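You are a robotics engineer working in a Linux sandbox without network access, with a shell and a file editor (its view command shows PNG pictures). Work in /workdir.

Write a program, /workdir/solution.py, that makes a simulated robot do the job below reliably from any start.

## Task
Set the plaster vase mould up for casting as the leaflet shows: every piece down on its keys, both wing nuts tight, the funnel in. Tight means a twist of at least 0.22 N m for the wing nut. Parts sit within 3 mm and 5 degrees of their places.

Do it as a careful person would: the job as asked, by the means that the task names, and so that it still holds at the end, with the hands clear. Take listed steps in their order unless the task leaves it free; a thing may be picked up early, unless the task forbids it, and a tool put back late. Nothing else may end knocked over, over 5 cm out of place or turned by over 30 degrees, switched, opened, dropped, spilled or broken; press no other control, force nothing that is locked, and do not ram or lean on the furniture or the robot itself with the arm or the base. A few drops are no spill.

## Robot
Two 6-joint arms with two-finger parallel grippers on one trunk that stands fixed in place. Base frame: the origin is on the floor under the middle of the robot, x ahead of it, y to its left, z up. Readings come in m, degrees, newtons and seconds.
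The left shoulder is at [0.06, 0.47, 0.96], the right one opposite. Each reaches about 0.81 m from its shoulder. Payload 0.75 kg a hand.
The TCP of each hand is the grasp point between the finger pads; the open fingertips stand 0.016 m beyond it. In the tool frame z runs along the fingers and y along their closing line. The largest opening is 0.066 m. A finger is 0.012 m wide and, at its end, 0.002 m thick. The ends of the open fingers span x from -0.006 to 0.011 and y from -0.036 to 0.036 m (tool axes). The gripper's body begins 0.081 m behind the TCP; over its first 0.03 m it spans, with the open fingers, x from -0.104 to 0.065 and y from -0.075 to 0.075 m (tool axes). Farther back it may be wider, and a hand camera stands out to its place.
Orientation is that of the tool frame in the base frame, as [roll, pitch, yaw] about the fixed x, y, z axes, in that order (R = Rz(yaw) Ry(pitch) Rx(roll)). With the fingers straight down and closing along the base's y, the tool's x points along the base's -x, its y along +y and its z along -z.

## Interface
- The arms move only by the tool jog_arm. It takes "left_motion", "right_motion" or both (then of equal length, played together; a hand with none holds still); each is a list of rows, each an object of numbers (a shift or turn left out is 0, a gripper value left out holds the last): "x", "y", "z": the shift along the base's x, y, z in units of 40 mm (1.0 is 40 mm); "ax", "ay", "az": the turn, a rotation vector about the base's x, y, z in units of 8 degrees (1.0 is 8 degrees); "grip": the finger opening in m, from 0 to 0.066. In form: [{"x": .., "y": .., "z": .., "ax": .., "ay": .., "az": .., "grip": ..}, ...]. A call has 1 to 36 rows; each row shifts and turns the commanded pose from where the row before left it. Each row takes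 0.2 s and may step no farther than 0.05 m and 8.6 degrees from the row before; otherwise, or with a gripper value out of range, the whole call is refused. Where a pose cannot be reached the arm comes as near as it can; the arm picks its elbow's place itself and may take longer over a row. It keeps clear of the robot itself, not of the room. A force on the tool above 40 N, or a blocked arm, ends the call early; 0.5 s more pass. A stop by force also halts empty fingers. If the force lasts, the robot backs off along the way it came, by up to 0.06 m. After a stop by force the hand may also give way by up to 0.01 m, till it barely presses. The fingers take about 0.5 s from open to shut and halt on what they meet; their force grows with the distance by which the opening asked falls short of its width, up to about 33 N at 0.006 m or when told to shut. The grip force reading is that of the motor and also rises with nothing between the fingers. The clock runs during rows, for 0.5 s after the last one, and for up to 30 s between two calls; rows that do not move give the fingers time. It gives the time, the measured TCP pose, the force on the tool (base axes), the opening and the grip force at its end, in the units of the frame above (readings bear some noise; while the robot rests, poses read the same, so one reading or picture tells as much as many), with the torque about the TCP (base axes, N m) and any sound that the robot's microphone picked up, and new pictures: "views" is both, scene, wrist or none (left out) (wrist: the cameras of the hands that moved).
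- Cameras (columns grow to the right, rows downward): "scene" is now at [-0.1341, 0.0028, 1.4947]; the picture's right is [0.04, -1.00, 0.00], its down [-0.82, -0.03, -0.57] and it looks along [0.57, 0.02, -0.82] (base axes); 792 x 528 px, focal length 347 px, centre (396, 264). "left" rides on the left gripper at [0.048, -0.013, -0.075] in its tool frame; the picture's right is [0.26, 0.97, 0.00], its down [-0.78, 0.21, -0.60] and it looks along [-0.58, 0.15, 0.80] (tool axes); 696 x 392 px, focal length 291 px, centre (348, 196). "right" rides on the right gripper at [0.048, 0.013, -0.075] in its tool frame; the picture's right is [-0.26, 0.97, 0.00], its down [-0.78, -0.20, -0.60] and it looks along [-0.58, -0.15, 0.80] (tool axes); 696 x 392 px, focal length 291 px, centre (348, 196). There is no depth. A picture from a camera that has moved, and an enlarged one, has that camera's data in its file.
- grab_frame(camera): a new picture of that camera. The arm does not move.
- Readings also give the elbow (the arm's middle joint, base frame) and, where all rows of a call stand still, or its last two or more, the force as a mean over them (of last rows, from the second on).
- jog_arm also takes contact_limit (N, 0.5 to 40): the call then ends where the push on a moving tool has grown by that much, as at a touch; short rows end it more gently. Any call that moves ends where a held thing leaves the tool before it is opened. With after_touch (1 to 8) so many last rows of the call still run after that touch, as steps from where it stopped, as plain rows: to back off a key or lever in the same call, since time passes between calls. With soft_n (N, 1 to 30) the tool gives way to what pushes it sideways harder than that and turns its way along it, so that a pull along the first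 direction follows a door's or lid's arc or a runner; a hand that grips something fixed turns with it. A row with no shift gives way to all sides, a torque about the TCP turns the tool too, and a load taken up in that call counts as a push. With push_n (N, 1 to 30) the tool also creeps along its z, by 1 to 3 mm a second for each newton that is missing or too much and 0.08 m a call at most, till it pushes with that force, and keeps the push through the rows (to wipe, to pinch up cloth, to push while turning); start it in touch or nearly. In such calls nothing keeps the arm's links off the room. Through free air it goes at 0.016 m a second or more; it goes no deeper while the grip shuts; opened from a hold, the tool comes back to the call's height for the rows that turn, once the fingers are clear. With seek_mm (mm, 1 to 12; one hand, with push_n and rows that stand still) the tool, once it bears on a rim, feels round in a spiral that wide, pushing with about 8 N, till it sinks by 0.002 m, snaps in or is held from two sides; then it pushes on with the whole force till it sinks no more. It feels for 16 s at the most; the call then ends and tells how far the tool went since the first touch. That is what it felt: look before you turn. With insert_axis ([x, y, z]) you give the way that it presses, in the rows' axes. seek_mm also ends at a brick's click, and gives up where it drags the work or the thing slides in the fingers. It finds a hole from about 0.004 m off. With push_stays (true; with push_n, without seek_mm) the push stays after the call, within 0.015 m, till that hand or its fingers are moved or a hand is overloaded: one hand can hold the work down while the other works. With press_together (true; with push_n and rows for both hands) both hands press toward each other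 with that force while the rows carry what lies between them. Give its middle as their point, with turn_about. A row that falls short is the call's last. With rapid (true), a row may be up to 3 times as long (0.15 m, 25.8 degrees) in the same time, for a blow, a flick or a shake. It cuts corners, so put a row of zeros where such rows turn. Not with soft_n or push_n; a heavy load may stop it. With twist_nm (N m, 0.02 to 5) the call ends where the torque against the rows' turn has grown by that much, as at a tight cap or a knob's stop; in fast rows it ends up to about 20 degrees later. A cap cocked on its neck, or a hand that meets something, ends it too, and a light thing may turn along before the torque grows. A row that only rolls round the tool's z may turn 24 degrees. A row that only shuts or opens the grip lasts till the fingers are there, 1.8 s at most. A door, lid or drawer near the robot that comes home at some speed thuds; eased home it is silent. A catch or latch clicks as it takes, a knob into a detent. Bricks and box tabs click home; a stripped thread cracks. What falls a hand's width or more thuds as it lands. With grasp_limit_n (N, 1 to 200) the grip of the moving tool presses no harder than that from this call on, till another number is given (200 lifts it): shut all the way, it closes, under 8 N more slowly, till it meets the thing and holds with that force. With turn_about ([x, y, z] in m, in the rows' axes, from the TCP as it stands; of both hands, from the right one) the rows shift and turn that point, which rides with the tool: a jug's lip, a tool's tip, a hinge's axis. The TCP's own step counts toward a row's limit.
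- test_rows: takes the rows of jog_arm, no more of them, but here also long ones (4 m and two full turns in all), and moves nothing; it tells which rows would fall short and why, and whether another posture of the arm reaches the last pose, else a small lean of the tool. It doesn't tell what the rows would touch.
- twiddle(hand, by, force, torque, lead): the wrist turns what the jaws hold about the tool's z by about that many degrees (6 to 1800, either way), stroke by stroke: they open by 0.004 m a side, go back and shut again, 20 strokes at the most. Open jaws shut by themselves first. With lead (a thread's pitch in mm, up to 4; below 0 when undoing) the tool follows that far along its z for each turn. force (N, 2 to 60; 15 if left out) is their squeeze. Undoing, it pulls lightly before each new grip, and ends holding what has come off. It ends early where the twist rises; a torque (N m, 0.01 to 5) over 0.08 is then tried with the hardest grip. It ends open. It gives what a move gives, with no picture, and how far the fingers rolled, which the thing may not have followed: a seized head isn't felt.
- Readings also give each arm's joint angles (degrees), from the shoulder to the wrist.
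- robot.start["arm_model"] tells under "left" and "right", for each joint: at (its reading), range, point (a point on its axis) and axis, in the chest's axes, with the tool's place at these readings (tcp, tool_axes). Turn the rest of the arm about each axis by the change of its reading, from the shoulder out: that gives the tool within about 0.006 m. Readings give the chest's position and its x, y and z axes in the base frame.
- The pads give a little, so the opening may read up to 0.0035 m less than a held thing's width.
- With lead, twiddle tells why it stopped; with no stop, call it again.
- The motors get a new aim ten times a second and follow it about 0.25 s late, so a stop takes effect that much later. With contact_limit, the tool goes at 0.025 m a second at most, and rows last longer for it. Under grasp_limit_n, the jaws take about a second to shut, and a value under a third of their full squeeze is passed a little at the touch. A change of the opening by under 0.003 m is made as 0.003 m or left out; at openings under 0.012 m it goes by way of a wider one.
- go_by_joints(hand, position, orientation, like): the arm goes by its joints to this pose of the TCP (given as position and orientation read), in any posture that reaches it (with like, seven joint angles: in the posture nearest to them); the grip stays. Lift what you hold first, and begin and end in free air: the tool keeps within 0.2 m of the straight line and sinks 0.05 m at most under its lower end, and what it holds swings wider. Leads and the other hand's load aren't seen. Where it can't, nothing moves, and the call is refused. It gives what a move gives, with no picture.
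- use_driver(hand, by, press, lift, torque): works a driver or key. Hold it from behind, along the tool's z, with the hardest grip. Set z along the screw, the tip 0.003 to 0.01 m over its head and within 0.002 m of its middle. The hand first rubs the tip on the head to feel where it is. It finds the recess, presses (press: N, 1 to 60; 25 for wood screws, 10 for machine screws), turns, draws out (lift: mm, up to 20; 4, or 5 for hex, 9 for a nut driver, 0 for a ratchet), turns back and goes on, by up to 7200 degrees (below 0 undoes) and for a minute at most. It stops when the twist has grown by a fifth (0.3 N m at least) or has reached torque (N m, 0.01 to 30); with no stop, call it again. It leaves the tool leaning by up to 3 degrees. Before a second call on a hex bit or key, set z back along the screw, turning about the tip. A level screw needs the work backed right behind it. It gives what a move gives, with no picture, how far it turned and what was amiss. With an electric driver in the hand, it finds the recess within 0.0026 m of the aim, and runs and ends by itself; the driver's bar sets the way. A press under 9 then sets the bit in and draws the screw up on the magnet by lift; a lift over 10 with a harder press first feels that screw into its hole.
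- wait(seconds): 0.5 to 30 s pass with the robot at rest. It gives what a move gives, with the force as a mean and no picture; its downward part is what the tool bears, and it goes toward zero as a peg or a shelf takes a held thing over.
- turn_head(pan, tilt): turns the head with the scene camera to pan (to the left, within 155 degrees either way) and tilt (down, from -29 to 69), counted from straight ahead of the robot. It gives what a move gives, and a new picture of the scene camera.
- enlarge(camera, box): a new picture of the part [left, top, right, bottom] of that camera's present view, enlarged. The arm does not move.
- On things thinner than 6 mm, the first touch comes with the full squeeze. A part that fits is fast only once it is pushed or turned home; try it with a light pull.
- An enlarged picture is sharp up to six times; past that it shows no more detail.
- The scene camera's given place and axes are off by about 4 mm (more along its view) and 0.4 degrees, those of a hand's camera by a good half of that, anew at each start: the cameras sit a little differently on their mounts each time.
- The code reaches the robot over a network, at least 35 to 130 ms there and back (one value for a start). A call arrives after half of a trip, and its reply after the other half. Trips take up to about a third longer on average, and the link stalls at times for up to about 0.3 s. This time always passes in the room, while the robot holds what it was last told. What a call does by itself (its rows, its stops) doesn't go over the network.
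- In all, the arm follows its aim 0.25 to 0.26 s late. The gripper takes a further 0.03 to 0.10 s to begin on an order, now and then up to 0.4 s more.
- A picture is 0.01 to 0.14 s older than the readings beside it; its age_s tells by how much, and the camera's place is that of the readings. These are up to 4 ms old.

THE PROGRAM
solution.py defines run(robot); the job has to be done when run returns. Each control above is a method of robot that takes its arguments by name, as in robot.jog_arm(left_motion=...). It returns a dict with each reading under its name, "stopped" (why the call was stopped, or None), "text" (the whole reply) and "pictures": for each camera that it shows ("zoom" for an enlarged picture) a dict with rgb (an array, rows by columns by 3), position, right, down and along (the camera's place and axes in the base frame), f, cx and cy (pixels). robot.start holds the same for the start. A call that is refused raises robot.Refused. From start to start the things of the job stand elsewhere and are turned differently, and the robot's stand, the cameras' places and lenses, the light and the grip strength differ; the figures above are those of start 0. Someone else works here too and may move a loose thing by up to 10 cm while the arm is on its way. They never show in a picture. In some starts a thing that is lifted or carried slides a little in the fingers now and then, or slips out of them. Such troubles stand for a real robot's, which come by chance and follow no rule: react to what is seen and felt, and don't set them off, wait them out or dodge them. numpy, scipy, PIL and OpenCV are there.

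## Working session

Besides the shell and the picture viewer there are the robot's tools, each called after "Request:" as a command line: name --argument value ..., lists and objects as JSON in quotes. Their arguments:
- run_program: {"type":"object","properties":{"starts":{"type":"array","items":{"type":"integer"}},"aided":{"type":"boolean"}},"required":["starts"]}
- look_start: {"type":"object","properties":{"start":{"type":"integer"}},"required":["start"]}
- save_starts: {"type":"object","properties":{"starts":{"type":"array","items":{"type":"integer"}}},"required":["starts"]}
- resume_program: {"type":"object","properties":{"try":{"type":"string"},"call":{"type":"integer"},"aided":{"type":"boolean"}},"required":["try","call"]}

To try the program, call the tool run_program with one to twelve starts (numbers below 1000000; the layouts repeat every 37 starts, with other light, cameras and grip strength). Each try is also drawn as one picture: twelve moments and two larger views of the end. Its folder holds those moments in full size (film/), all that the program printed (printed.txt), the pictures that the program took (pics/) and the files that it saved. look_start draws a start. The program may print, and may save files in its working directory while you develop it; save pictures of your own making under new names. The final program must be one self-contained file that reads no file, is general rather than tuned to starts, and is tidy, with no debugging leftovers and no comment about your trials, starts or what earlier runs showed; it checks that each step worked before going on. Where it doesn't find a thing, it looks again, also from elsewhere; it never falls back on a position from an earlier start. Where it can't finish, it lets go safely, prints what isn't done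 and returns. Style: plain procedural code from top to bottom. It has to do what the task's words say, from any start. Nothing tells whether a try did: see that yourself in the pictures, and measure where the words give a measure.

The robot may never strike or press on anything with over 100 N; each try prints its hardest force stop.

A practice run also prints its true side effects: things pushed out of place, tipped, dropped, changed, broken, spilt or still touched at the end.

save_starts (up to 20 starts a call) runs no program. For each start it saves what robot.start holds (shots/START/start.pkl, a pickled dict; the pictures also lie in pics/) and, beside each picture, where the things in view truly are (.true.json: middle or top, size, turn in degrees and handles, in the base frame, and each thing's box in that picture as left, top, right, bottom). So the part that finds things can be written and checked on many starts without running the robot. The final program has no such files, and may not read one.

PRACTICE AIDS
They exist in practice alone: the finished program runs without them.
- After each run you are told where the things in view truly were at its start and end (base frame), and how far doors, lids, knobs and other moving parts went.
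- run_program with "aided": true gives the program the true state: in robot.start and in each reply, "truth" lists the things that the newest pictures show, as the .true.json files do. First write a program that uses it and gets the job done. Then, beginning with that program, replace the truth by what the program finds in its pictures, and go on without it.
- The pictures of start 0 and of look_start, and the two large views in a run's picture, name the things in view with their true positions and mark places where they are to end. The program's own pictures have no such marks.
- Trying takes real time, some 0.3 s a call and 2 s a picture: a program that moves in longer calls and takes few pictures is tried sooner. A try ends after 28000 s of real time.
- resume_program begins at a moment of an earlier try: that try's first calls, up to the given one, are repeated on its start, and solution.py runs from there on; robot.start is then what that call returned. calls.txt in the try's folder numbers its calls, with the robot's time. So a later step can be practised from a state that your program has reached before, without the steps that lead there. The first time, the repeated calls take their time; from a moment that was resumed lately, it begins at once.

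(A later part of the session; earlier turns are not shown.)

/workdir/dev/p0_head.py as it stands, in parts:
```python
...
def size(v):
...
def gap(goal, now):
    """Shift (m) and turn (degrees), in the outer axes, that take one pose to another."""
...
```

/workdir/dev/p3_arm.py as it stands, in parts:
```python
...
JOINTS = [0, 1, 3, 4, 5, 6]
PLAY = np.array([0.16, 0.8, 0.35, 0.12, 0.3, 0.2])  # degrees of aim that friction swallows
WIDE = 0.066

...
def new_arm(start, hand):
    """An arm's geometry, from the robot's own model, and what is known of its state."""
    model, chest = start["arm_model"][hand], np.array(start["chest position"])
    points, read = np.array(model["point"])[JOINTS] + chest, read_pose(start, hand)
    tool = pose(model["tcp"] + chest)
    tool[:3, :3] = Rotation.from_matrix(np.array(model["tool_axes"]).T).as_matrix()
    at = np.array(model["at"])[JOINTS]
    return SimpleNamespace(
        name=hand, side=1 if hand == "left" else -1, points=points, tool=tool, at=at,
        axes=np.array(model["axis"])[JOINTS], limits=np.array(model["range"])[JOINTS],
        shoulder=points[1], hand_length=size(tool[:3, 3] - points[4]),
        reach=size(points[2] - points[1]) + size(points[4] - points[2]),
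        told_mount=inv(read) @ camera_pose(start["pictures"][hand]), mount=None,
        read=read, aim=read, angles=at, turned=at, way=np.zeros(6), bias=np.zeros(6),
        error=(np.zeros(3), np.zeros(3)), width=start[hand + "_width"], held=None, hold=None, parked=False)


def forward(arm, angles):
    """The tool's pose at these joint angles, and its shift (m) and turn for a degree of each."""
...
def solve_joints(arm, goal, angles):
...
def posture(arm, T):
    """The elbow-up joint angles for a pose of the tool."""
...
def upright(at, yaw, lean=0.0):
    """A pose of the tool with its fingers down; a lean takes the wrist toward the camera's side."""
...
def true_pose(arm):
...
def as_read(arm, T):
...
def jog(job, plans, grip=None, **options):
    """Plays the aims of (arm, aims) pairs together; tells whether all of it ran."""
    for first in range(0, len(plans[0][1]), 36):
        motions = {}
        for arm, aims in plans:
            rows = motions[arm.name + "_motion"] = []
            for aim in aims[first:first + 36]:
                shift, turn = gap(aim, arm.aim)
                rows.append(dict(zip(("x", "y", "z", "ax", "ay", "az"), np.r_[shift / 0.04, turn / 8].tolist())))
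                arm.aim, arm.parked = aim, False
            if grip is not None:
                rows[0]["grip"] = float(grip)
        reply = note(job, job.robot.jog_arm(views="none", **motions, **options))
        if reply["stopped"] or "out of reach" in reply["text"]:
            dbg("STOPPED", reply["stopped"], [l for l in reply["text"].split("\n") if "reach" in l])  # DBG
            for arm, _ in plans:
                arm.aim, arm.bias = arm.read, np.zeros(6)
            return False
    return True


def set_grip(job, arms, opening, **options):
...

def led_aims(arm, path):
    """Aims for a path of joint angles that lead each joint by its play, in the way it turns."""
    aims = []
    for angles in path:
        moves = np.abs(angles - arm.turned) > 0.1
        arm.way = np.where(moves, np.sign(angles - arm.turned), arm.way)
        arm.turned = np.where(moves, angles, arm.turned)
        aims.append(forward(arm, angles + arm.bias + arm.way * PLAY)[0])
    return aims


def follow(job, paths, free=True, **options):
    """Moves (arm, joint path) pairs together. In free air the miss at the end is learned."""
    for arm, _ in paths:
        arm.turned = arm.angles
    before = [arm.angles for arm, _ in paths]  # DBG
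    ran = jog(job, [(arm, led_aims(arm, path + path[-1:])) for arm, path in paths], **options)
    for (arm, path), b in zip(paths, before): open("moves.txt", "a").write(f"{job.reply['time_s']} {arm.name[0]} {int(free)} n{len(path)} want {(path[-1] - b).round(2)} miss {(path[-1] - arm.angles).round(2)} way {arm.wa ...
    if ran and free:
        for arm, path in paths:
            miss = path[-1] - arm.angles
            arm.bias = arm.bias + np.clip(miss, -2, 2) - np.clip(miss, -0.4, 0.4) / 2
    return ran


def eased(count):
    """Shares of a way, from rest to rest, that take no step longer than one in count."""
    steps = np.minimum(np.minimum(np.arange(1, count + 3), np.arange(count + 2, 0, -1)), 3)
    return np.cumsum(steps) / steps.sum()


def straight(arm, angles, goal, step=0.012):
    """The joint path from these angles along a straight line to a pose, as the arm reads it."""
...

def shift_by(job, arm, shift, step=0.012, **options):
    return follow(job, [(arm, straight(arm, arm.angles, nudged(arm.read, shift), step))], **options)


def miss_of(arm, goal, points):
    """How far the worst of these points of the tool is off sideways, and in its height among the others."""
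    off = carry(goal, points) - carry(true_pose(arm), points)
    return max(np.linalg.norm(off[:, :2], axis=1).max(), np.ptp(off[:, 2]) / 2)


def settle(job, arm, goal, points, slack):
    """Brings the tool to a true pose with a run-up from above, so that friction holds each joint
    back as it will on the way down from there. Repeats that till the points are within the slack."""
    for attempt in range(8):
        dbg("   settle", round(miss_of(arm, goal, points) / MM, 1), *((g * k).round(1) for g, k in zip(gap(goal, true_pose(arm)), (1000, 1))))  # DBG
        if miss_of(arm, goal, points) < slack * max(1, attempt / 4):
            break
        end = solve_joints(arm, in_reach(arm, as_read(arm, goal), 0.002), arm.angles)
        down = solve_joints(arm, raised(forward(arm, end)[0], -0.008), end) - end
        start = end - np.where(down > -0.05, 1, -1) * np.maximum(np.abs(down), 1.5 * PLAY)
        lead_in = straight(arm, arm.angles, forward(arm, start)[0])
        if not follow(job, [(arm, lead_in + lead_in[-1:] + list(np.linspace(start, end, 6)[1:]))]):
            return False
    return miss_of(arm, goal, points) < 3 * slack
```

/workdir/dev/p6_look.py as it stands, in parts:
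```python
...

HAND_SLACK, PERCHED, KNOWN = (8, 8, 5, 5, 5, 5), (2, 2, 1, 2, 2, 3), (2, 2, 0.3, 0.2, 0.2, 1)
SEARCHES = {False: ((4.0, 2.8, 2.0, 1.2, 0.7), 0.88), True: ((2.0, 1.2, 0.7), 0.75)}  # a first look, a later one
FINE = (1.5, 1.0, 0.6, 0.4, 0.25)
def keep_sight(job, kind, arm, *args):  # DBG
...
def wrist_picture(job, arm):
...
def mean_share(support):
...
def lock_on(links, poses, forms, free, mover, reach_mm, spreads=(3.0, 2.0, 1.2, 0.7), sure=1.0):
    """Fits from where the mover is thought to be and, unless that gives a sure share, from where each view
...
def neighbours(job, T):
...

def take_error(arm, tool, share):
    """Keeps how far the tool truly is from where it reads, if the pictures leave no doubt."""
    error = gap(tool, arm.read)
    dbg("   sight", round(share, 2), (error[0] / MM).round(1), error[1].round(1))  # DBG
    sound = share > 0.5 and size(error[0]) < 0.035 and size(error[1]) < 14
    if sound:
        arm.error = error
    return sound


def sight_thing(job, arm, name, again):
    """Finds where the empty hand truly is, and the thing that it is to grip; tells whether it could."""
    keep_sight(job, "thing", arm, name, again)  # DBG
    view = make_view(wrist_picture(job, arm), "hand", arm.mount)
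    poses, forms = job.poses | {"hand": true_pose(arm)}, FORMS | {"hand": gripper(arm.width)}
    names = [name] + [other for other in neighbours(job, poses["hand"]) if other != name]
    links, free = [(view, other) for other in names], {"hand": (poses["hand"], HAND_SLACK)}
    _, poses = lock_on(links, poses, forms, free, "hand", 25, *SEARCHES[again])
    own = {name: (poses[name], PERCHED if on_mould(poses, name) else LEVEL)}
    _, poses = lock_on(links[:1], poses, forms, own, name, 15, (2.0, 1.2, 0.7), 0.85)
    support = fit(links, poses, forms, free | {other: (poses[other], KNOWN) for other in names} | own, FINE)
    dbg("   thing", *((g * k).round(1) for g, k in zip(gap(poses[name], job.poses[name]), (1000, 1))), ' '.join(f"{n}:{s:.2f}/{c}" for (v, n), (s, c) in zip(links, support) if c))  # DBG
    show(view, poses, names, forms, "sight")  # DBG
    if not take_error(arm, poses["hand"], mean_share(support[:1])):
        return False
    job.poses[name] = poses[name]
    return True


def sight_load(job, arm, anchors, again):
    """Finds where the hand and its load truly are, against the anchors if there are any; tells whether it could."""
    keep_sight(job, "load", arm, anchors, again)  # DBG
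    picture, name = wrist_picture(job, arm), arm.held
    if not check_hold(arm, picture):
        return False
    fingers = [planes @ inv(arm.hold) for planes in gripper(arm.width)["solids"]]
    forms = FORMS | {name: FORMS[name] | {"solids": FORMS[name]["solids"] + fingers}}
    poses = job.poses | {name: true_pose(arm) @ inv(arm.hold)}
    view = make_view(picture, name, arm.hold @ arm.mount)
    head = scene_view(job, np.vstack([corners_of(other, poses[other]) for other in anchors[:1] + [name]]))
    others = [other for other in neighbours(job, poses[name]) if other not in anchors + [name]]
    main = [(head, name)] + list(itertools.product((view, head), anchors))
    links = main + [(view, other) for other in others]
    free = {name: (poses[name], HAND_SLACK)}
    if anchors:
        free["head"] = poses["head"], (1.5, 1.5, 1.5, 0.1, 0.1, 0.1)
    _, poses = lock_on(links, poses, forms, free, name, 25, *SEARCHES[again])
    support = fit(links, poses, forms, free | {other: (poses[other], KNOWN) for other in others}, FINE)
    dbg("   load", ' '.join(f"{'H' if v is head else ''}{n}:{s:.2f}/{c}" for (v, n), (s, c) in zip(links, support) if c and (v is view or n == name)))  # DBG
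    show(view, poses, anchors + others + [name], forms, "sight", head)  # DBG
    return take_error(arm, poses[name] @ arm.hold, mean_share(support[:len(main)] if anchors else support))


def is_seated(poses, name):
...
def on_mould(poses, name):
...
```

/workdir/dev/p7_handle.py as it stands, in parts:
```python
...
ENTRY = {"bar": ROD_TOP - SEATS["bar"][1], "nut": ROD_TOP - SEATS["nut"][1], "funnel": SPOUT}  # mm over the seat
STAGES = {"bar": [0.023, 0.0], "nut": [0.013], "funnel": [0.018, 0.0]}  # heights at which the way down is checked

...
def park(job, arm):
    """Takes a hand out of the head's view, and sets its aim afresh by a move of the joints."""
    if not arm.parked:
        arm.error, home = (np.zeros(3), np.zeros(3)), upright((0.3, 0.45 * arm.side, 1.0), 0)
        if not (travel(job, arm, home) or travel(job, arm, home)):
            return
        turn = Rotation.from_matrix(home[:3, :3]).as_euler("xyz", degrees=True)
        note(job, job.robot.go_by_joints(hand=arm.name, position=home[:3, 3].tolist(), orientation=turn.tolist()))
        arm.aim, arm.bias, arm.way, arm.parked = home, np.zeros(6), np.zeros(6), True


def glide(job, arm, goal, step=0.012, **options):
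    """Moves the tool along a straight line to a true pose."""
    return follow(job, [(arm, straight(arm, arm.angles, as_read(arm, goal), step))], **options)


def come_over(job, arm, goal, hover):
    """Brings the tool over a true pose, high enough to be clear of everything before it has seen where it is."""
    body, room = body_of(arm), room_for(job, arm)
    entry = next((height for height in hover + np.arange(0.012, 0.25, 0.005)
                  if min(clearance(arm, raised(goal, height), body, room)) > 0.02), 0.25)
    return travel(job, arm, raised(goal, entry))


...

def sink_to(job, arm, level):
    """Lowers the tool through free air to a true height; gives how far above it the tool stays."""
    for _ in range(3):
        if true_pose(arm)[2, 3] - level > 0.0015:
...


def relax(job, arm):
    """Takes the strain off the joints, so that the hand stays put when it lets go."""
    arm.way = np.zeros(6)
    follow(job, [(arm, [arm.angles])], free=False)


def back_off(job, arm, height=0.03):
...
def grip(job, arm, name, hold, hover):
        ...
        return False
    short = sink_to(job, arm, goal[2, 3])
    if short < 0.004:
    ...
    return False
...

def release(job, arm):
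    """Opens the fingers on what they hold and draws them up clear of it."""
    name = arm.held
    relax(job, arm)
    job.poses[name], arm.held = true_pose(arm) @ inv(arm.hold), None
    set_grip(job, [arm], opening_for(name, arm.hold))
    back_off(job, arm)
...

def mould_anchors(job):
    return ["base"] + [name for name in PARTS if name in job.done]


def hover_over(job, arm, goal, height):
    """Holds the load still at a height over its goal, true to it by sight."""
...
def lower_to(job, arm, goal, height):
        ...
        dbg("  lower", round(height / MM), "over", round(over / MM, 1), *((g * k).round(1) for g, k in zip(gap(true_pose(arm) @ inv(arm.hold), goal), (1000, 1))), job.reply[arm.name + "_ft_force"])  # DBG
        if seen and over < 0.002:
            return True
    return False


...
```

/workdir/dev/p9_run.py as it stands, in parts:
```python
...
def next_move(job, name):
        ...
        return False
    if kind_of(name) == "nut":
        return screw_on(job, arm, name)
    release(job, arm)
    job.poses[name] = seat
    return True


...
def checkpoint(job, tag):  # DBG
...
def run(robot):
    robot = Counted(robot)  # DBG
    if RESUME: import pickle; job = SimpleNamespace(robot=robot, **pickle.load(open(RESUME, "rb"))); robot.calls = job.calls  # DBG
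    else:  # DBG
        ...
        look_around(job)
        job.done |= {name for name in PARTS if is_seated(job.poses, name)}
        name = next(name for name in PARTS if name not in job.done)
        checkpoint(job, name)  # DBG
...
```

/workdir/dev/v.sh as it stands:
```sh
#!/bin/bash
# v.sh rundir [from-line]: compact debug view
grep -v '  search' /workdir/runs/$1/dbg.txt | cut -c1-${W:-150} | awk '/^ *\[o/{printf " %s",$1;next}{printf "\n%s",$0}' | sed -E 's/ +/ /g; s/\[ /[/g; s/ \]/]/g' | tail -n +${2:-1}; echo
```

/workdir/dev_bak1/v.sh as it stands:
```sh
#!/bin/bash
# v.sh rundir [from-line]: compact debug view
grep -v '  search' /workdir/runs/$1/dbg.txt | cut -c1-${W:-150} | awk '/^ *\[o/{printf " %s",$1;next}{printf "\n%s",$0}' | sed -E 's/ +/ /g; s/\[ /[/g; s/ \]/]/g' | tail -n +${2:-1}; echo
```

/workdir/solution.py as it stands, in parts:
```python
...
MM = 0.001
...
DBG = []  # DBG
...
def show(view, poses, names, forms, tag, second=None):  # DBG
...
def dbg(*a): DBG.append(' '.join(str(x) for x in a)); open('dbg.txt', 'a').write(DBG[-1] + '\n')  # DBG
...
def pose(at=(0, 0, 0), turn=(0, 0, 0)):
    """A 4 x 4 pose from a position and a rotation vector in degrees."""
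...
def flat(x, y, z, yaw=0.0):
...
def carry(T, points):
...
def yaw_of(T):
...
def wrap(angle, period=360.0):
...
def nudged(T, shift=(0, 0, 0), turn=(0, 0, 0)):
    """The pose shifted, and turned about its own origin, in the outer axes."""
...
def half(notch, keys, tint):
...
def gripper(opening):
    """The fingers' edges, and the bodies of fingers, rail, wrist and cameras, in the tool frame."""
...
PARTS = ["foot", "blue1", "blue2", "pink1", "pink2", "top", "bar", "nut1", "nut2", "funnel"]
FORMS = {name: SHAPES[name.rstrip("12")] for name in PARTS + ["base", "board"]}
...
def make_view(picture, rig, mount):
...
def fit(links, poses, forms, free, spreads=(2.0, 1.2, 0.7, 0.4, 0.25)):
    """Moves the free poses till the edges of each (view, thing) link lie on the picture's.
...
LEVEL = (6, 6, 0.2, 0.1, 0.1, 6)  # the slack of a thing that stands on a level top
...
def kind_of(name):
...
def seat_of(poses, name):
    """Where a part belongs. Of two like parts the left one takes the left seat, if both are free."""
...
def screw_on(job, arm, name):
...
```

```bash
cd /workdir/dev; cat > t_id.py <<'EOF'
exec(open('/workdir/dev/tools.py').read())
from scipy.optimize import least_squares
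np.set_printoptions(precision=2)
rows=[]
for st in (10,3):
  log,arms=pickle.load(open(f'/workdir/runs/016_start{st}/id.pkl','rb'))
  for arm in arms:
    for spot in (0,1):
        L=[l for l in log if l['hand']==arm.name and l['spot']==spot]
        A=[np.array([solve_joints(arm,a,l['q']) for a in l['aims']]) for l in L]
        Q=np.array([l['q'] for l in L]); J=forward(arm,Q.mean(0))[1]; t=np.linspace(-1,1,len(Q))
        def sim(p):
            out=[]; q=Q[0]
            for a,s in zip(A,t):
                for x in a: q=np.clip(q,x-p[:6]-p[6:12]-s*p[12:],x-p[:6]+p[6:12]-s*p[12:])
                out.append(q)
            return np.array(out)
        W=np.diag([1000/.7]*3+[1/.14]*3)@J
        r=least_squares(lambda p:((sim(p)-Q)[3:]@W.T).ravel(),np.r_[np.mean([a[-1] for a in A]-Q,0),PLAY,np.zeros(6)])
        res=(Q-sim(r.x)); c=res@J.T*[1000,1000,1000,1,1,1]
        print(st,arm.name,spot,'play',r.x[6:12],'cart',c[3:].std(0),'ac',np.array([np.corrcoef(c[4:,j],c[3:-1,j])[0,1] for j in range(6)]))
        for k in range(4,len(L)):
            s,tn=gap(L[k]['aims'][-1],L[k]['aims'][0]); rows.append(np.r_[len(A[k])-3,size(s)*1000,c[k],c[k-1],s*1000,tn])
R=np.array(rows)
for n in range(1,6):
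    m=R[:,0]==n; print('n',n,m.sum(),R[m,2:8].std(0),(R[m,2:8]-R[m,8:14]).std(0), np.array([np.polyfit(R[m,14+j],R[m,2+j],1)[0] for j in range(6)]))
for lo,hi in((0,6),(6,10),(10,15),(15,40)):
    m=(R[:,1]>lo)&(R[:,1]<hi); print('d',lo,hi,m.sum(),R[m,2:8].std(0),(R[m,2:8]-R[m,8:14]).std(0))
EOF
python3 t_id.py
```

```text
10 left 0 play [0.11 0.84 0.33 0.11 0.12 0.15] cart [0.65 0.63 1.11 0.15 0.14 0.12] ac [ 0.4   0.16  0.14  0.21 -0.01 -0.1 ]
10 left 1 play [0.12 0.65 0.38 0.14 0.14 0.14] cart [0.72 0.62 0.8  0.15 0.12 0.15] ac [ 0.45  0.09  0.47 -0.12 -0.05 -0.16]
10 right 0 play [0.1  0.81 0.31 0.13 0.13 0.2 ] cart [0.7  0.58 1.14 0.13 0.15 0.12] ac [ 0.3   0.09  0.07 -0.09  0.06  0.2 ]
10 right 1 play [0.12 0.65 0.39 0.16 0.14 0.14] cart [0.78 0.59 0.75 0.14 0.17 0.14] ac [0.49 0.27 0.31 0.28 0.06 0.01]
3 left 0 play [0.12 0.73 0.3  0.14 0.16 0.16] cart [0.84 0.77 1.71 0.14 0.16 0.13] ac [0.38 0.36 0.37 0.17 0.12 0.09]
3 left 1 play [0.09 0.67 0.35 0.15 0.15 0.17] cart [0.79 0.83 0.92 0.13 0.17 0.14] ac [ 0.02  0.39  0.29  0.19  0.04 -0.12]
3 right 0 play [0.13 0.86 0.45 0.1  0.17 0.12] cart [0.64 0.75 1.37 0.13 0.15 0.13] ac [ 0.21  0.23  0.25 -0.11  0.18  0.07]
3 right 1 play [0.12 0.7  0.42 0.18 0.15 0.12] cart [0.84 0.89 1.05 0.17 0.18 0.14] ac [ 0.43  0.36  0.44  0.09 -0.11 -0.09]
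n 1 108 [0.77 0.78 1.08 0.14 0.16 0.13] [0.79 0.78 1.45 0.2  0.22 0.18] [-0.   -0.01 -0.01 -0.02 -0.04 -0.03]
n 2 104 [0.83 0.7  1.05 0.12 0.15 0.13] [0.82 0.87 1.21 0.17 0.2  0.2 ] [-0.01  0.01 -0.01 -0.   -0.03 -0.02]
n 3 104 [0.65 0.72 1.12 0.14 0.16 0.13] [0.87 0.87 1.27 0.19 0.2  0.19] [-0.05 -0.03  0.01 -0.01 -0.06 -0.01]
n 4 108 [0.68 0.71 1.19 0.15 0.16 0.14] [0.8  0.87 1.35 0.21 0.23 0.2 ] [ 0.   -0.02 -0.02 -0.04 -0.05 -0.04]
n 5 104 [0.78 0.68 1.2  0.16 0.16 0.14] [0.98 0.91 1.45 0.19 0.23 0.19] [-0.04 -0.03 -0.   -0.05 -0.03 -0.05]
d 0 6 60 [0.73 0.68 1.02 0.14 0.19 0.14] [0.87 0.83 1.16 0.19 0.25 0.21]
d 6 10 124 [0.74 0.62 1.09 0.14 0.14 0.14] [0.84 0.88 1.22 0.21 0.18 0.19]
d 10 15 164 [0.75 0.78 1.2  0.14 0.16 0.14] [0.81 0.85 1.43 0.18 0.2  0.18]
d 15 40 180 [0.75 0.73 1.14 0.14 0.16 0.13] [0.9  0.87 1.44 0.19 0.25 0.2 ]
```

```bash
cd /workdir/dev
python3 - <<'EOF'
s=open('p3_arm.py').read()
s=s.replace('''PLAY = np.array([0.16, 0.8, 0.35, 0.12, 0.3, 0.2])  # degrees of aim that friction swallows
''','''PLAY = np.array([0.11, 0.8, 0.36, 0.14, 0.15, 0.15])  # degrees of aim that friction swallows
STILL = np.array([0.04, 0.1, 0.1, 0.1, 0.1, 0.15])  # a joint with less to turn is left to its friction
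SAG = np.array([0, -0.9, -0.5, 0, 0.1, 0])  # the aim that bears the arm's weight, before any is learned
''')
s=s.replace("angles=at, turned=at, way=np.zeros(6), bias=np.zeros(6),","angles=at, bias=SAG, doubt=10.0,")
s=s.replace("arm.aim, arm.bias = arm.read, np.zeros(6)","arm.aim, arm.doubt = arm.read, 10.0")
a=s.index('def led_aims'); b=s.index('def eased')
s=s[:a]+'''def led_aims(arm, path):
    """Aims for a path of joint angles that lead each joint by its play, in the way it turns."""
    aims, turned, way = [], arm.angles, np.zeros(6)
    for angles in path:
        moves = np.abs(angles - turned) > STILL
        way, turned = np.where(moves, np.sign(angles - turned), way), np.where(moves, angles, turned)
        aims.append(forward(arm, angles + arm.bias + way * PLAY)[0])
    return aims


def follow(job, paths, free=True, **options):
    """Moves (arm, joint path) pairs together. In free air a share of the miss at the end is learned,
    the larger the farther the arm has come."""
    for arm, path in paths:
        arm.doubt += 0.15 + (size(gap(forward(arm, path[-1])[0], arm.read)[0]) / 0.025) ** 2
    before = [arm.angles for arm, _ in paths]  # DBG
    ran = jog(job, [(arm, led_aims(arm, path + path[-1:])) for arm, path in paths], **options)
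    for (arm, path), b in zip(paths, before): open("moves.txt", "a").write(f"{job.reply['time_s']} {arm.name[0]} {int(free)} n{len(path)} want {(path[-1] - b).round(2)} miss {(path[-1] - arm.angles).round(2)} bias {arm.bias.round(2)} d {arm.doubt:.1f} mm {(gap(arm.read, forward(arm, path[-1])[0])[0] / MM).round(1)}\\n")  # DBG
    if ran and free:
        for arm, path in paths:
            miss = path[-1] - arm.angles
            arm.doubt = arm.doubt / (arm.doubt + 1)
            arm.bias = arm.bias + arm.doubt * miss * min(1.0, 2.5 / (np.abs(miss).max() + 1e-9))
    return ran


'''+s[b:]
a=s.index('def shift_by')
s=s[:a]+'''def shift_by(job, arm, shift, step=0.012, **options):
    return follow(job, [(arm, straight(arm, arm.angles, nudged(arm.read, shift), step))], **options)


def glide(job, arm, goal, step=0.012, **options):
    """Moves the tool along a straight line to a true pose."""
    return follow(job, [(arm, straight(arm, arm.angles, as_read(arm, goal), step))], **options)


def miss_of(arm, goal, points):
    """How far the worst of these points of the tool is off; its height counts half."""
    off = carry(goal, points) - carry(true_pose(arm), points)
    return max(np.linalg.norm(off[:, :2], axis=1).max(), np.abs(off[:, 2]).max() / 2)


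def settle(job, arm, goal, points, slack):
    """Corrects the tool till these points of it are within the slack of a true pose."""
    for attempt in range(8):
        dbg("   settle", round(miss_of(arm, goal, points) / MM, 1), *((g * k).round(1) for g, k in zip(gap(goal, true_pose(arm)), (1000, 1))))  # DBG
        if miss_of(arm, goal, points) < slack * max(1, attempt / 4):
            break
        if not glide(job, arm, goal):
            return False
    return miss_of(arm, goal, points) < 2.5 * slack
'''
open('p3_arm.py','w').write(s)

s=open('p7_handle.py').read()
a=s.index('def glide'); b=s.index('def come_over')
s=s[:a]+s[b:]
s=s.replace("arm.aim, arm.bias, arm.way, arm.parked = home, np.zeros(6), np.zeros(6), True","arm.aim, arm.bias, arm.doubt, arm.parked = home, SAG, 10.0, True")
s=s.replace("    arm.way = np.zeros(6)\n","")
a=s.index('def sink_to'); b=s.index('def relax')
s=s[:a]+'''def sink_to(job, arm, goal):
    """Lowers the tool through free air to a true pose; gives how far above it the tool stays."""
    for _ in range(3):
        if true_pose(arm)[2, 3] - goal[2, 3] > 0.0015:
            glide(job, arm, goal, 0.004)
    return true_pose(arm)[2, 3] - goal[2, 3]


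'''+s[b:]
s=s.replace("short = sink_to(job, arm, goal[2, 3])","short = sink_to(job, arm, goal)")
s=s.replace('''        if seen and over < 0.002:
            return True
    return False
''','''        if not seen or not 0.002 < over < 0.0042:
            break
    return seen and over <= 0.002
''')
s=s.replace('"nut": [0.013]','"nut": [0.0105]').replace('"bar": [0.023, 0.0]','"bar": [0.0225, 0.0]')
open('p7_handle.py','w').write(s)

s=open('p6_look.py').read()
a=s.index('def sight_thing'); b=s.index('def sight_load')
s=s[:a]+'''def sight_thing(job, arm, name, again):
    """Finds where the empty hand truly is, and the thing that it is to grip; tells whether it could."""
    keep_sight(job, "thing", arm, name, again)  # DBG
    view = make_view(wrist_picture(job, arm), "hand", arm.mount)
    poses, forms = job.poses | {"hand": true_pose(arm)}, FORMS | {"hand": gripper(arm.width)}
    mounted, nut = on_mould(poses, name), kind_of(name) == "nut"
    others = mould_anchors(job) if mounted else neighbours(job, poses["hand"])
    names = [name] + [other for other in others if other != name]
    links, free = [(view, other) for other in names], {"hand": (poses["hand"], HAND_SLACK)}
    _, poses = lock_on(links, poses, forms, free, "hand", 25, *SEARCHES[again])
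    slack, results = (THREADED if nut else PERCHED) if mounted else LEVEL, []
    for yaw in (0, 15, -15, 30, -30, 45, -45, 60, -60, 75, -75, 90) if nut else [0]:
        guess = poses[name] @ flat(0, 0, 0, yaw)
        results.append(lock_on(links[:1], poses | {name: guess}, forms, {name: (guess, slack)}, name,
                               5 if mounted else 15, (2.0, 1.2, 0.7), 0.85))
        if results[-1][0] > 0.85:
            break
    poses = max(results, key=lambda result: result[0])[1]
    free |= {other: (poses[other], KNOWN if other != name else slack) for other in names}
    support = fit(links, poses, forms, free, FINE)
    dbg("   thing", *((g * k).round(1) for g, k in zip(gap(poses[name], job.poses[name]), (1000, 1))), ' '.join(f"{n}:{s:.2f}/{c}" for (v, n), (s, c) in zip(links, support) if c))  # DBG
    show(view, poses, names, forms, "sight")  # DBG
    if not take_error(arm, poses["hand"], mean_share(support[:1])):
        return False
    job.poses[name] = poses[name]
    return True


'''+s[b:]
s=s.replace('''HAND_SLACK, PERCHED, KNOWN = (8, 8, 5, 5, 5, 5), (2, 2, 1, 2, 2, 3), (2, 2, 0.3, 0.2, 0.2, 1)
''','''HAND_SLACK, KNOWN = (8, 8, 5, 5, 5, 5), (2, 2, 0.3, 0.2, 0.2, 1)
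PERCHED, THREADED = (2, 2, 1, 2, 2, 3), (0.5, 0.5, 3, 1, 1, 10)
''')
s=s.replace('''def take_error''','''def mould_anchors(job):
    return ["base"] + [name for name in PARTS if name in job.done]


def take_error''')
open('p6_look.py','w').write(s)
s=open('p7_handle.py').read()
a=s.index('def mould_anchors'); b=s.index('def hover_over')
s=s[:a]+s[b:]
open('p7_handle.py','w').write(s)

s=open('p9_run.py').read()
s=s.replace('''    if kind_of(name) == "nut":
        return screw_on(job, arm, name)
    release(job, arm)
    job.poses[name] = seat
    return True
''','''    release(job, arm)
    if kind_of(name) == "nut":
        return screw_down(job, arm, name)
    job.poses[name] = seat
    return True
''')
s=s.replace('''        job.done |= {name for name in PARTS if is_seated(job.poses, name)}
''','''        job.done |= {name for name in PARTS if is_seated(job.poses, name) and kind_of(name) != "nut"}
        job.poses.update({name: seat_of(job.poses, name) for name in job.done if kind_of(name) != "nut"})
''')
s=s.replace("robot.calls = job.calls  # DBG","robot.calls = job.calls; [setattr(a, 'doubt', 10.0) for a in job.arms if not hasattr(a, 'doubt')]  # DBG")
open('p9_run.py','w').write(s)
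EOF
cat > p8_nut.py <<'EOF'


# ---------------------------------------------------------------- the wing nuts

NUT_OPENING, TWIST, ROLL_END = 0.06, 0.3, 165.0


def over_nut(job, arm, name, height):
    """The tool's pose astride a nut's hub, with the fingertips at a height over the bar,
    and with room for the wrist to turn clockwise from there."""
    nut, level = job.poses[name], seat_of(job.poses, name)[2, 3] + 0.016 + height
    goals = [upright((*nut[:2, 3], level), yaw_of(nut) + yaw) for yaw in (0, 180)]
    return min(goals, key=lambda goal: (ROLL_END - arm.side * posture(arm, as_read(arm, goal))[5]) % 360)


def roll(job, arm, angle, pace, **options):
    """Turns the wrist alone to this angle, by pace degrees a row."""
    path = [np.r_[arm.angles[:5], between]
            for between in np.linspace(arm.angles[5], angle, int(abs(angle - arm.angles[5]) / pace) + 2)]
    return follow(job, [(arm, path)], free=False, **options)


def face_nut(job, arm, name):
    """Sets the open fingers astride a nut, by sight; tells whether they are there."""
    for _ in range(3):
        roll(job, arm, posture(arm, as_read(arm, over_nut(job, arm, name, 0.0055)))[5], 8.0)
        if not sight_thing(job, arm, name, True):
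            return False
        goal = over_nut(job, arm, name, 0.0055)
        shift, turn = gap(goal, true_pose(arm))
        if size(turn) < 20 and not settle(job, arm, goal, np.zeros((1, 3)), 0.0011):
            return False
        if size(turn) < 20 and size(shift) < 0.006:
            return True
    return False


def screw_down(job, arm, name):
    """Runs a nut down its rod, half a turn at a time, till it is tight."""
    set_grip(job, [arm], NUT_OPENING)
    for _ in range(24):
        if not face_nut(job, arm, name):
            return False
        height = job.poses[name][2, 3] - seat_of(job.poses, name)[2, 3]
        checkpoint(job, "stroke")  # DBG
        set_grip(job, [arm], 0.0)
        start, width = true_pose(arm), arm.width
        end = np.clip(arm.angles[5] - 180 * arm.side, -ROLL_END, ROLL_END)
        ran = abs(width - 0.018) < 0.004 and roll(job, arm, end, 8.0 if height > 0.002 else 4.0, twist_nm=TWIST)
        dbg("  STROKE h", round(height / MM, 1), "w", width, arm.width, "turn", round(wrap(yaw_of(true_pose(arm)) - yaw_of(start))), "q6", arm.angles[5].round(), "M", job.reply[arm.name + "_moment"], (gap(true_pose(arm), start)[0] / MM).round(1), [(t["centre"], t["yaw"]) for t in job.reply.get("truth", []) if t["name"] == "wing nut" and t["centre"][2] > 0.85], job.reply.get("sound"))  # DBG
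        job.poses[name] = job.poses[name] @ flat(0, 0, 0, yaw_of(true_pose(arm)) - yaw_of(start))
        if not ran:  # DBG
            dbg(job.reply["text"].split("left_position")[0])  # DBG
            for k in range(1, 5):  # DBG
                follow(job, [(arm, [arm.angles - np.eye(6)[5] * arm.side * k * 0.7] * 2)], free=False); dbg("   extra", arm.angles[5].round(1), job.reply[arm.name + "_moment"], arm.width, job.reply.get("sound"), true_pose(arm)[:3, 3])  # DBG
        relax(job, arm)
        set_grip(job, [arm], NUT_OPENING)
        if not ran:
            sight_thing(job, arm, name, True); dbg("  final h", (job.poses[name][2, 3] - seat_of(job.poses, name)[2, 3]) / MM)  # DBG
            back_off(job, arm)
            job.done.add(name)
            return True
    return False
EOF
python3 build.py resume=014_start10/state_383 stop=nut2; grep -n "arm.way\|arm.turned" ../solution.py
```

```text
1569 lines
```

Request:
resume_program --try "014_start10" --call 383 --aided true

```text
start 10: the program ran to its end; ended at 1014 s after 172 calls; force stops 0; side effects: none; picture: runs/017_start10/film.png
truly, at the start (base frame, m): mould clamp base middle [0.471, 0.04, 0.834], turned -90.0 degrees; white mould foot middle [0.286, 0.264, 0.772], turned 78.0 degrees; blue mould half middle [0.429, 0.219, 0.781], turned -90.0 degrees; blue mould half middle [0.529, 0.32, 0.781], turned 0.0 degrees; pink mould half middle [0.529, 0.22, 0.781], turned 90.0 degrees; pink mould half middle [0.429, 0.319, 0.781], turned 0.0 degrees; yellow mould top middle [0.521, -0.258, 0.768], turned -103.0 degrees; wooden clamp bar middle [0.358, 0.055, 0.766], turned 89.0 degrees; green slip funnel middle [0.605, -0.228, 0.776], turned 18.0 degrees; wing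 nut middle [0.291, 0.054, 0.77], turned 160.0 degrees; wing nut middle [0.289, -0.138, 0.77], turned 110.0 degrees; mould ware board middle [0.431, 0.039, 0.763], turned -90.0 degrees; mould leaflet middle [0.715, 0.046, 0.883], turned -88.0 degrees
truly, at the end (base frame, m): mould clamp base middle [0.4, 0.042, 0.834], turned -88.0 degrees; white mould foot middle [0.4, 0.042, 0.786], turned 93.0 degrees; blue mould half middle [0.401, 0.014, 0.813], turned -87.0 degrees; blue mould half middle [0.399, 0.07, 0.813], turned 92.0 degrees; pink mould half middle [0.401, 0.015, 0.849], turned -87.0 degrees; pink mould half middle [0.398, 0.071, 0.849], turned 93.0 degrees; yellow mould top middle [0.399, 0.044, 0.872], turned -87.0 degrees; wooden clamp bar middle [0.4, 0.042, 0.893], turned 93.0 degrees; green slip funnel middle [0.605, -0.228, 0.776], turned 18.0 degrees; wing nut middle [0.291, 0.054, 0.77], turned 160.0 degrees; wing nut middle [0.403, -0.034, 0.9], turned -25.0 degrees
stopped at nut2 1014.1
```

```bash
cd /workdir/dev
W=200 ./v.sh 017_start10 | grep -v "hold\| load" | awk '/STROKE|extra|final|lower|grip|STOP|SEAT/' | cut -c1-200; ./v.sh 017_start10 | tail -32
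```

```text
SEAT nut1 right 0.0 643.5
 grip nut1 short -0.5 width 0.0171 21.1 [-2.4 -0.9 -0.5]
 lower 10 over -3.0 [2. -0.5 7.3] [0.4 0.5 0.4] [3.6, 4.7, 0.1]
 STROKE h 6.8 w 0.0171 0.0171 turn -175 q6 165.0 M [0.0, 0.06, 0.06] [-1. -2.1 -0.5] [([0.404, -0.034, 0.909], -112.0)] None
 STROKE h 6.4 w 0.0171 0.0168 turn -180 q6 163.0 M [-0.12, 0.13, 0.02] [-1. -2.6 -0.9] [([0.404, -0.034, 0.908], 77.0)] None
 STROKE h 5.8 w 0.0171 0.0171 turn -179 q6 155.0 M [0.12, -0.12, 0.0] [-0.2 -2.5 -0.6] [([0.404, -0.034, 0.907], -101.0)] None
 STROKE h 5.2 w 0.0171 0.0171 turn -179 q6 153.0 M [0.06, -0.03, 0.06] [0. -1.1 -0.6] [([0.404, -0.034, 0.907], 80.0)] None
 STROKE h 4.9 w 0.0171 0.0171 turn -179 q6 152.0 M [0.15, -0.1, 0.05] [-0.2 -0.1 -0.5] [([0.404, -0.034, 0.906], -98.0)] None
 STROKE h 3.9 w 0.0171 0.0171 turn -180 q6 150.0 M [0.06, -0.11, 0.02] [0. -2.6 -0.4] [([0.404, -0.034, 0.906], 83.0)] None
 STROKE h 3.8 w 0.0171 0.0171 turn -179 q6 149.0 M [0.15, -0.15, 0.07] [-0.3 -0.2 -0.4] [([0.404, -0.034, 0.905], -96.0)] None
 STROKE h 3.2 w 0.0171 0.0171 turn -180 q6 149.0 M [-0.13, 0.14, 0.01] [0.1 -1. -0.1] [([0.404, -0.034, 0.904], 86.0)] None
 STROKE h 2.6 w 0.0171 0.0168 turn -179 q6 147.0 M [0.07, -0.09, 0.05] [-0.3 0.9 0.4] [([0.404, -0.034, 0.904], -82.0)] None
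 STROKE h 2.0 w 0.0171 0.0171 turn -180 q6 134.0 M [0.04, -0.11, 0.08] [0.6 -2.5 -0.9] [([0.403, -0.034, 0.903], 98.0)] None
 STROKE h 1.7 w 0.0171 0.0171 turn -180 q6 134.0 M [0.01, 0.02, 0.06] [0.6 -2.4 -0.5] [([0.403, -0.034, 0.902], -81.0)] None
 STROKE h 0.8 w 0.0171 0.0171 turn -179 q6 133.0 M [0.08, -0.03, 0.06] [-0.1 0.5 -0.7] [([0.403, -0.034, 0.902], 102.0)] None
 STROKE h -0.0 w 0.0171 0.0171 turn -180 q6 130.0 M [0.05, -0.09, 0.06] [1.1 -4. -0.3] [([0.403, -0.034, 0.901], -76.0)] None
 STROKE h -0.2 w 0.0171 0.0168 turn -179 q6 128.0 M [0.1, -0.02, 0.1] [0.4 -2.1 0.] [([0.403, -0.034, 0.901], 119.0)] None
 STROKE h -2.8 w 0.0168 0.0168 turn -179 q6 113.0 M [0.17, -0.14, 0.09] [1.2 -2.6 0.5] [([0.403, -0.034, 0.9], -24.0)] None
 STROKE h -4.6 w 0.0073 0.0073 turn 0 q6 -103.0 M [-0.14, 0.11, -0.02] [0. 0. 0.] [([0.403, -0.034, 0.9], -24.0)] None
 extra -102.3 [0.14, -0.11, 0.08] 0.0073 None [0.4049 -0.0372 0.9161]
 extra -101.3 [0.12, -0.08, 0.07] 0.0073 None [0.4049 -0.0371 0.9161]
 extra -99.4 [0.17, -0.13, 0.04] 0.0073 None [0.4048 -0.0371 0.9162]
 extra -96.6 [0.18, -0.1, 0.04] 0.0073 None [0.4048 -0.0369 0.9163]
 final h -4.033632766265227 [o027]
 settle 2.5 [-0.7 2.4 0.5] [1.3 -0. 1.1]
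 settle 1.4 [-1.3 0.5 -0.] [-0.1 0.3 -0.1]
 settle 0.6 [0.2 -0.5 0.5] [-0.2 0.2 -0.1]
CALL 519 stroke 939.3
 STROKE h -0.2 w 0.0171 0.0168 turn -179 q6 128.0 M [0.1, -0.02, 0.1] [0.4 -2.1 0.] [([0.403, -0.034, 0.901], 119.0)] None
 thing [-0.3 0.5 -2.6] [0.7 -0.1 15.1] nut1:0.82/238 base:0.82/414 pink1:1.00/33 top:0.99/147 bar:0.69/323 [o023]
 sight 0.79 [6.1 -11.4 0.2] [-1.4 1.9 -0.6]
 settle 2.0 [-0.2 1. -4.] [0.8 -0. 14.7]
 settle 0.3 [-0.1 -0.3 -0.2] [0.1 -0.3 -0.1]
CALL 527 stroke 963.2
 STROKE h -2.8 w 0.0168 0.0168 turn -179 q6 113.0 M [0.17, -0.14, 0.09] [1.2 -2.6 0.5] [([0.403, -0.034, 0.9], -24.0)] None
 thing [-0.7 -0. -0.5] [0.7 -0. 36.1] nut1:0.86/229 base:0.80/292 foot:0.89/18 blue2:0.92/24 pink1:1.00/29 top:0.98/105 bar:0.61/320 [o024]
 sight 0.82 [6.3 -11.5 0.2] [-1.2 1.9 -0.8]
 thing [-0.7 -0.1 -1.3] [-0.7 0.1 -0.6] nut1:0.90/196 base:0.93/197 foot:0.95/123 blue1:0.86/14 blue2:0.98/45 pink1:0.93/80 top:0.81/99 bar:0.70/12 [o025]
 sight 0.85 [6.4 -11. -1.4] [-0.4 1.8 -1.2]
 settle 1.9 [0.1 1.9 -1.8] [0.4 -0.2 -0.3]
 settle 1.2 [0.9 0.9 1.7] [0.4 -0.1 -0.4]
 settle 1.3 [-0.1 -1.3 -2.1] [-0.5 -0.1 -0.2]
 settle 1.3 [0.6 0.4 2.5] [-0. -0.3 -0.2]
 settle 0.9 [0.3 0.3 -1.9] [0.1 -0.1 -0.3]
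CALL 540 stroke 994.9
 STROKE h -4.6 w 0.0073 0.0073 turn 0 q6 -103.0 M [-0.14, 0.11, -0.02] [0. 0. 0.] [([0.403, -0.034, 0.9], -24.0)] None
time_s: 996.4

 extra -102.3 [0.14, -0.11, 0.08] 0.0073 None [0.4049 -0.0372 0.9161]
 extra -101.3 [0.12, -0.08, 0.07] 0.0073 None [0.4049 -0.0371 0.9161]
 extra -99.4 [0.17, -0.13, 0.04] 0.0073 None [0.4048 -0.0371 0.9162]
 extra -96.6 [0.18, -0.1, 0.04] 0.0073 None [0.4048 -0.0369 0.9163]
 thing [-0.5 0. 0.6] [-0. 0.8 -0.5] nut1:0.91/235 base:0.91/197 foot:1.00/28 blue1:0.91/33 blue2:1.00/36 pink1:0.84/57 top:0.90/81 bar:0.64/137 [o026]
 sight 0.88 [5.9 -11.2 -0.5] [-0.5 1.8 -1.6]
 final h -4.033632766265227 [o027]
CALL 555 nut2 1014.1
```

```bash
cd /workdir
cut -c1-250 runs/017_start10/moves.txt | sed -E 's/ +/ /g; s/\[ /[/g; s/ \]/]/g' | awk '$3==1' | tail -32 | cut -d' ' -f1,4-; grep -A1 "settle" runs/017_start10/dbg.txt | grep -c settle; grep -c STROKE runs/017_start10/dbg.txt; ls runs/*/pics/*zoom.png | head -3
```

```text
666.3 n6 want [0. -3.98 -0.58 0.11 4.56 -0.16] miss [0. -0.11 0.08 0. 0.04 -0.] bias [0.13 -0.87 -0.33 -0.1 -0.11 0.17] d 2.2 mm [0.2 0.3 -0.5]
673.1 n30 want [-4.48 19.89 -65.3 0.76 45.01 42.86] miss [0.07 -0.17 0.38 0.06 -0.3 0.03] bias [0.13 -0.95 -0.28 -0.1 -0.09 0.17] d 72.7 mm [0.8 -0.4 0.3]
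675.3 n3 want [0.25 1.86 -3.46 -0.83 2.6 0.35] miss [-0.14 -0.61 0.11 0.19 0.09 -0.37] bias [0.2 -1.12 0.09 -0.05 -0.39 0.19] d 1.1 mm [-0.3 0.9 -5.4]
676.9 n4 want [-0.14 -0.99 4.46 0.19 -3.87 -0.27] miss [-0.14 0.22 -1.11 0.03 0.77 0.11] bias [0.12 -1.45 0.15 0.05 -0.34 -0.] d 1.0 mm [-1.6 -0. -3.6]
678.9 n3 want [-0.22 -0.74 0.68 0.13 -0.62 -0.26] miss [-0.06 -0.28 0. 0.06 -0.15 -0.15] bias [0.05 -1.34 -0.4 0.07 0.05 0.05] d 0.7 mm [-0.7 -0.3 -2.8]
680.3 n3 want [-0.06 -0.28 0. 0.06 -0.15 -0.15] miss [0.04 -0.18 0.11 -0.1 -0.09 -0.06] bias [0.03 -1.45 -0.4 0.09 -0.01 -0.01] d 0.6 mm [0. -0. -1.2]
687.2 n6 want [0. 0.23 -6.15 0. 5.93 -0.11] miss [0.03 0.34 -0.54 -0.03 0.39 -0.18] bias [0.04 -1.51 -0.36 0.06 -0.05 -0.03] d 2.5 mm [0. -0.3 0.5]
692.0 n6 want [-0.13 -0.65 8.43 -0.02 -7.45 -0.16] miss [0.05 0.34 0.3 0.04 -0.15 0.24] bias [0.07 -1.27 -0.74 0.03 0.24 -0.16] d 3.3 mm [1. 0.3 4.9]
693.3 n3 want [0.05 0.34 0.3 0.04 -0.15 0.24] miss [-0.14 -0.15 -0.22 -0.03 0.12 0.05] bias [0.1 -1.01 -0.51 0.06 0.12 0.02] d 1.0 mm [-1.5 0.5 -2.6]
694.6 n3 want [-0.14 -0.15 -0.22 -0.03 0.12 0.05] miss [-0.08 -0.18 0.7 -0.06 -0.57 -0.08] bias [0.04 -1.08 -0.62 0.05 0.18 0.04] d 0.7 mm [-0.5 1. 1.9]
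697.5 n3 want [-0.12 -0.35 1.1 -0. -0.55 -0.49] miss [-0.03 -0.26 0.18 0.09 -0.21 0.09] bias [0. -1.15 -0.35 0.03 -0.04 0.01] d 0.7 mm [-0.2 -0.3 -1.6]
715.5 n3 want [-0.08 0.14 -1.29 0.16 0.65 -1.13] miss [-0.04 0.16 -0.62 -0.05 0.46 -0.3] bias [-0.01 -1.26 -0.27 0.07 -0.13 0.05] d 1.1 mm [-0.9 -0.1 -1.7]
718.4 n3 want [-0.06 0.16 -0.52 -0.18 0.43 0.06] miss [0.03 0.16 -0.22 -0.07 0.3 0.22] bias [-0.03 -1.18 -0.6 0.04 0.1 -0.11] d 0.8 mm [0.2 0.3 0.5]
735.4 n5 want [-0.1 -0.4 0.64 0.46 -1.14 -8.65] miss [0.03 -0.08 -0.28 -0.25 0.29 0.19] bias [-0.02 -1.1 -0.69 0. 0.24 -0.01] d 1.1 mm [-0.5 0.3 -2.2]
736.8 n3 want [0.03 -0.08 -0.28 -0.25 0.29 0.19] miss [0.09 -0.21 0.49 -0.11 -0.4 -0.05] bias [-0. -1.15 -0.84 -0.12 0.39 0.09] d 0.7 mm [0.6 -0.1 0.6]
753.4 n3 want [0.04 -0.69 1.7 0.47 -2.23 -1.17] miss [0.07 -0.19 0.2 0.2 -0.09 -0.14] bias [0.03 -1.23 -0.64 -0.17 0.23 0.07] d 1.0 mm [1.3 -0.6 -0.8]
754.8 n3 want [0.07 -0.19 0.2 0.2 -0.09 -0.14] miss [0.05 -0.11 0.05 -0.03 -0.23 0.06] bias [0.07 -1.32 -0.54 -0.07 0.19 0.] d 0.7 mm [-0.1 -0.8 -0.9]
788.2 n3 want [-0.29 0.13 0.01 0.44 -0.49 -0.7] miss [-0.05 0.2 -0.24 0.04 0.14 0.4] bias [0.09 -1.37 -0.52 -0.08 0.09 0.03] d 1.5 mm [-0.4 -0. 0.7]
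805.4 n3 want [-0.03 -0.06 0.64 0.21 -1.13 -0.76] miss [0.06 -0.01 -0.39 0. 0.23 -0.16] bias [0.06 -1.25 -0.66 -0.06 0.18 0.26] d 1.2 mm [0.1 -0.9 -2.1]
853.0 n6 want [-0.48 -2.27 5.3 0.78 -4.92 -11.1] miss [-0. -0.25 0.59 -0.14 -0.26 0.09] bias [0.1 -1.26 -0.87 -0.05 0.3 0.17] d 2.1 mm [0.3 1.2 0.6]
854.3 n3 want [-0. -0.25 0.59 -0.14 -0.26 0.09] miss [-0. 0.21 -0.3 -0.14 0.17 0.08] bias [0.09 -1.43 -0.47 -0.15 0.13 0.23] d 0.8 mm [-0.6 0. 0.4]
872.9 n3 want [-0.24 0.05 0.29 0.68 -0.86 0.16] miss [0.03 0.1 0.2 0.04 -0.45 0.07] bias [0.09 -1.33 -0.6 -0.21 0.2 0.27] d 1.1 mm [-0.1 -0.8 2.]
915.1 n3 want [-0.66 -0.25 0.85 1.51 -0.8 -1.3] miss [-0.05 0. -0.15 0.02 0.28 0.41] bias [0.11 -1.28 -0.5 -0.19 -0.03 0.3] d 1.6 mm [-0.1 0.5 -0.7]
938.0 n3 want [-0.07 -0.7 1.2 0.78 -1.58 -1.21] miss [0.08 0.13 -0.25 0.17 0.35 0.2] bias [0.08 -1.28 -0.59 -0.18 0.14 0.55] d 1.2 mm [1.3 -0.5 0.]
939.3 n3 want [0.08 0.13 -0.25 0.17 0.35 0.2] miss [-0.06 0.14 -0.36 0.03 0.44 0.07] bias [0.12 -1.21 -0.73 -0.09 0.34 0.66] d 0.7 mm [-0.2 0.5 -0.5]
963.2 n7 want [-0.06 -0.46 1.62 0.37 -1.84 -14.81] miss [0.05 -0.34 0.67 -0.15 -0.56 0.13] bias [0.09 -1.15 -0.88 -0.07 0.52 0.69] d 1.0 mm [0.1 0.3 0.2]
990.9 n3 want [0.08 0.04 0.27 0.07 -0.76 0.35] miss [-0.08 -0.09 -0.17 0.18 -0.14 0.3] bias [0.12 -1.32 -0.53 -0.15 0.23 0.76] d 1.3 mm [-0.9 -0.9 -1.7]
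992.2 n3 want [-0.08 -0.09 -0.17 0.18 -0.14 0.3] miss [0.07 -0.02 0.43 -0.39 -0.12 0.3] bias [0.07 -1.37 -0.63 -0.05 0.15 0.92] d 0.7 mm [0.1 1.3 2.1]
993.6 n3 want [0.07 -0.02 0.43 -0.39 -0.12 0.3] miss [0.07 -0.07 -0.36 -0.28 0.22 0.28] bias [0.1 -1.38 -0.45 -0.21 0.1 1.05] d 0.6 mm [-0.6 -0.4 -2.5]
994.9 n3 want [0.07 -0.07 -0.36 -0.28 0.22 0.28] miss [-0.01 0. 0.35 0.02 -0.48 0.29] bias [0.13 -1.4 -0.58 -0.31 0.19 1.15] d 0.5 mm [-0.3 -0.3 1.9]
1006.0 n6 want [0. 0.14 -5.99 0. 5.85 -0.14] miss [0.13 0.14 0.1 0.08 0.04 -0.] bias [0.12 -1.4 -0.46 -0.31 0.02 1.25] d 2.7 mm [1.5 -0.5 1.9]
1013.4 n33 want [-48.45 -66.15 81.89 1.5 -14.22 101.35] miss [-0.37 1.53 -0.1 0.25 0.16 -0.31] bias [0.22 -1.3 -0.39 -0.25 0.05 1.25] d 308.4 mm [-1.1 0.6 5.9]
46
16
runs/001_start0/pics/002_zoom.png
runs/001_start0/pics/003_zoom.png
runs/001_start0/pics/004_zoom.png
```

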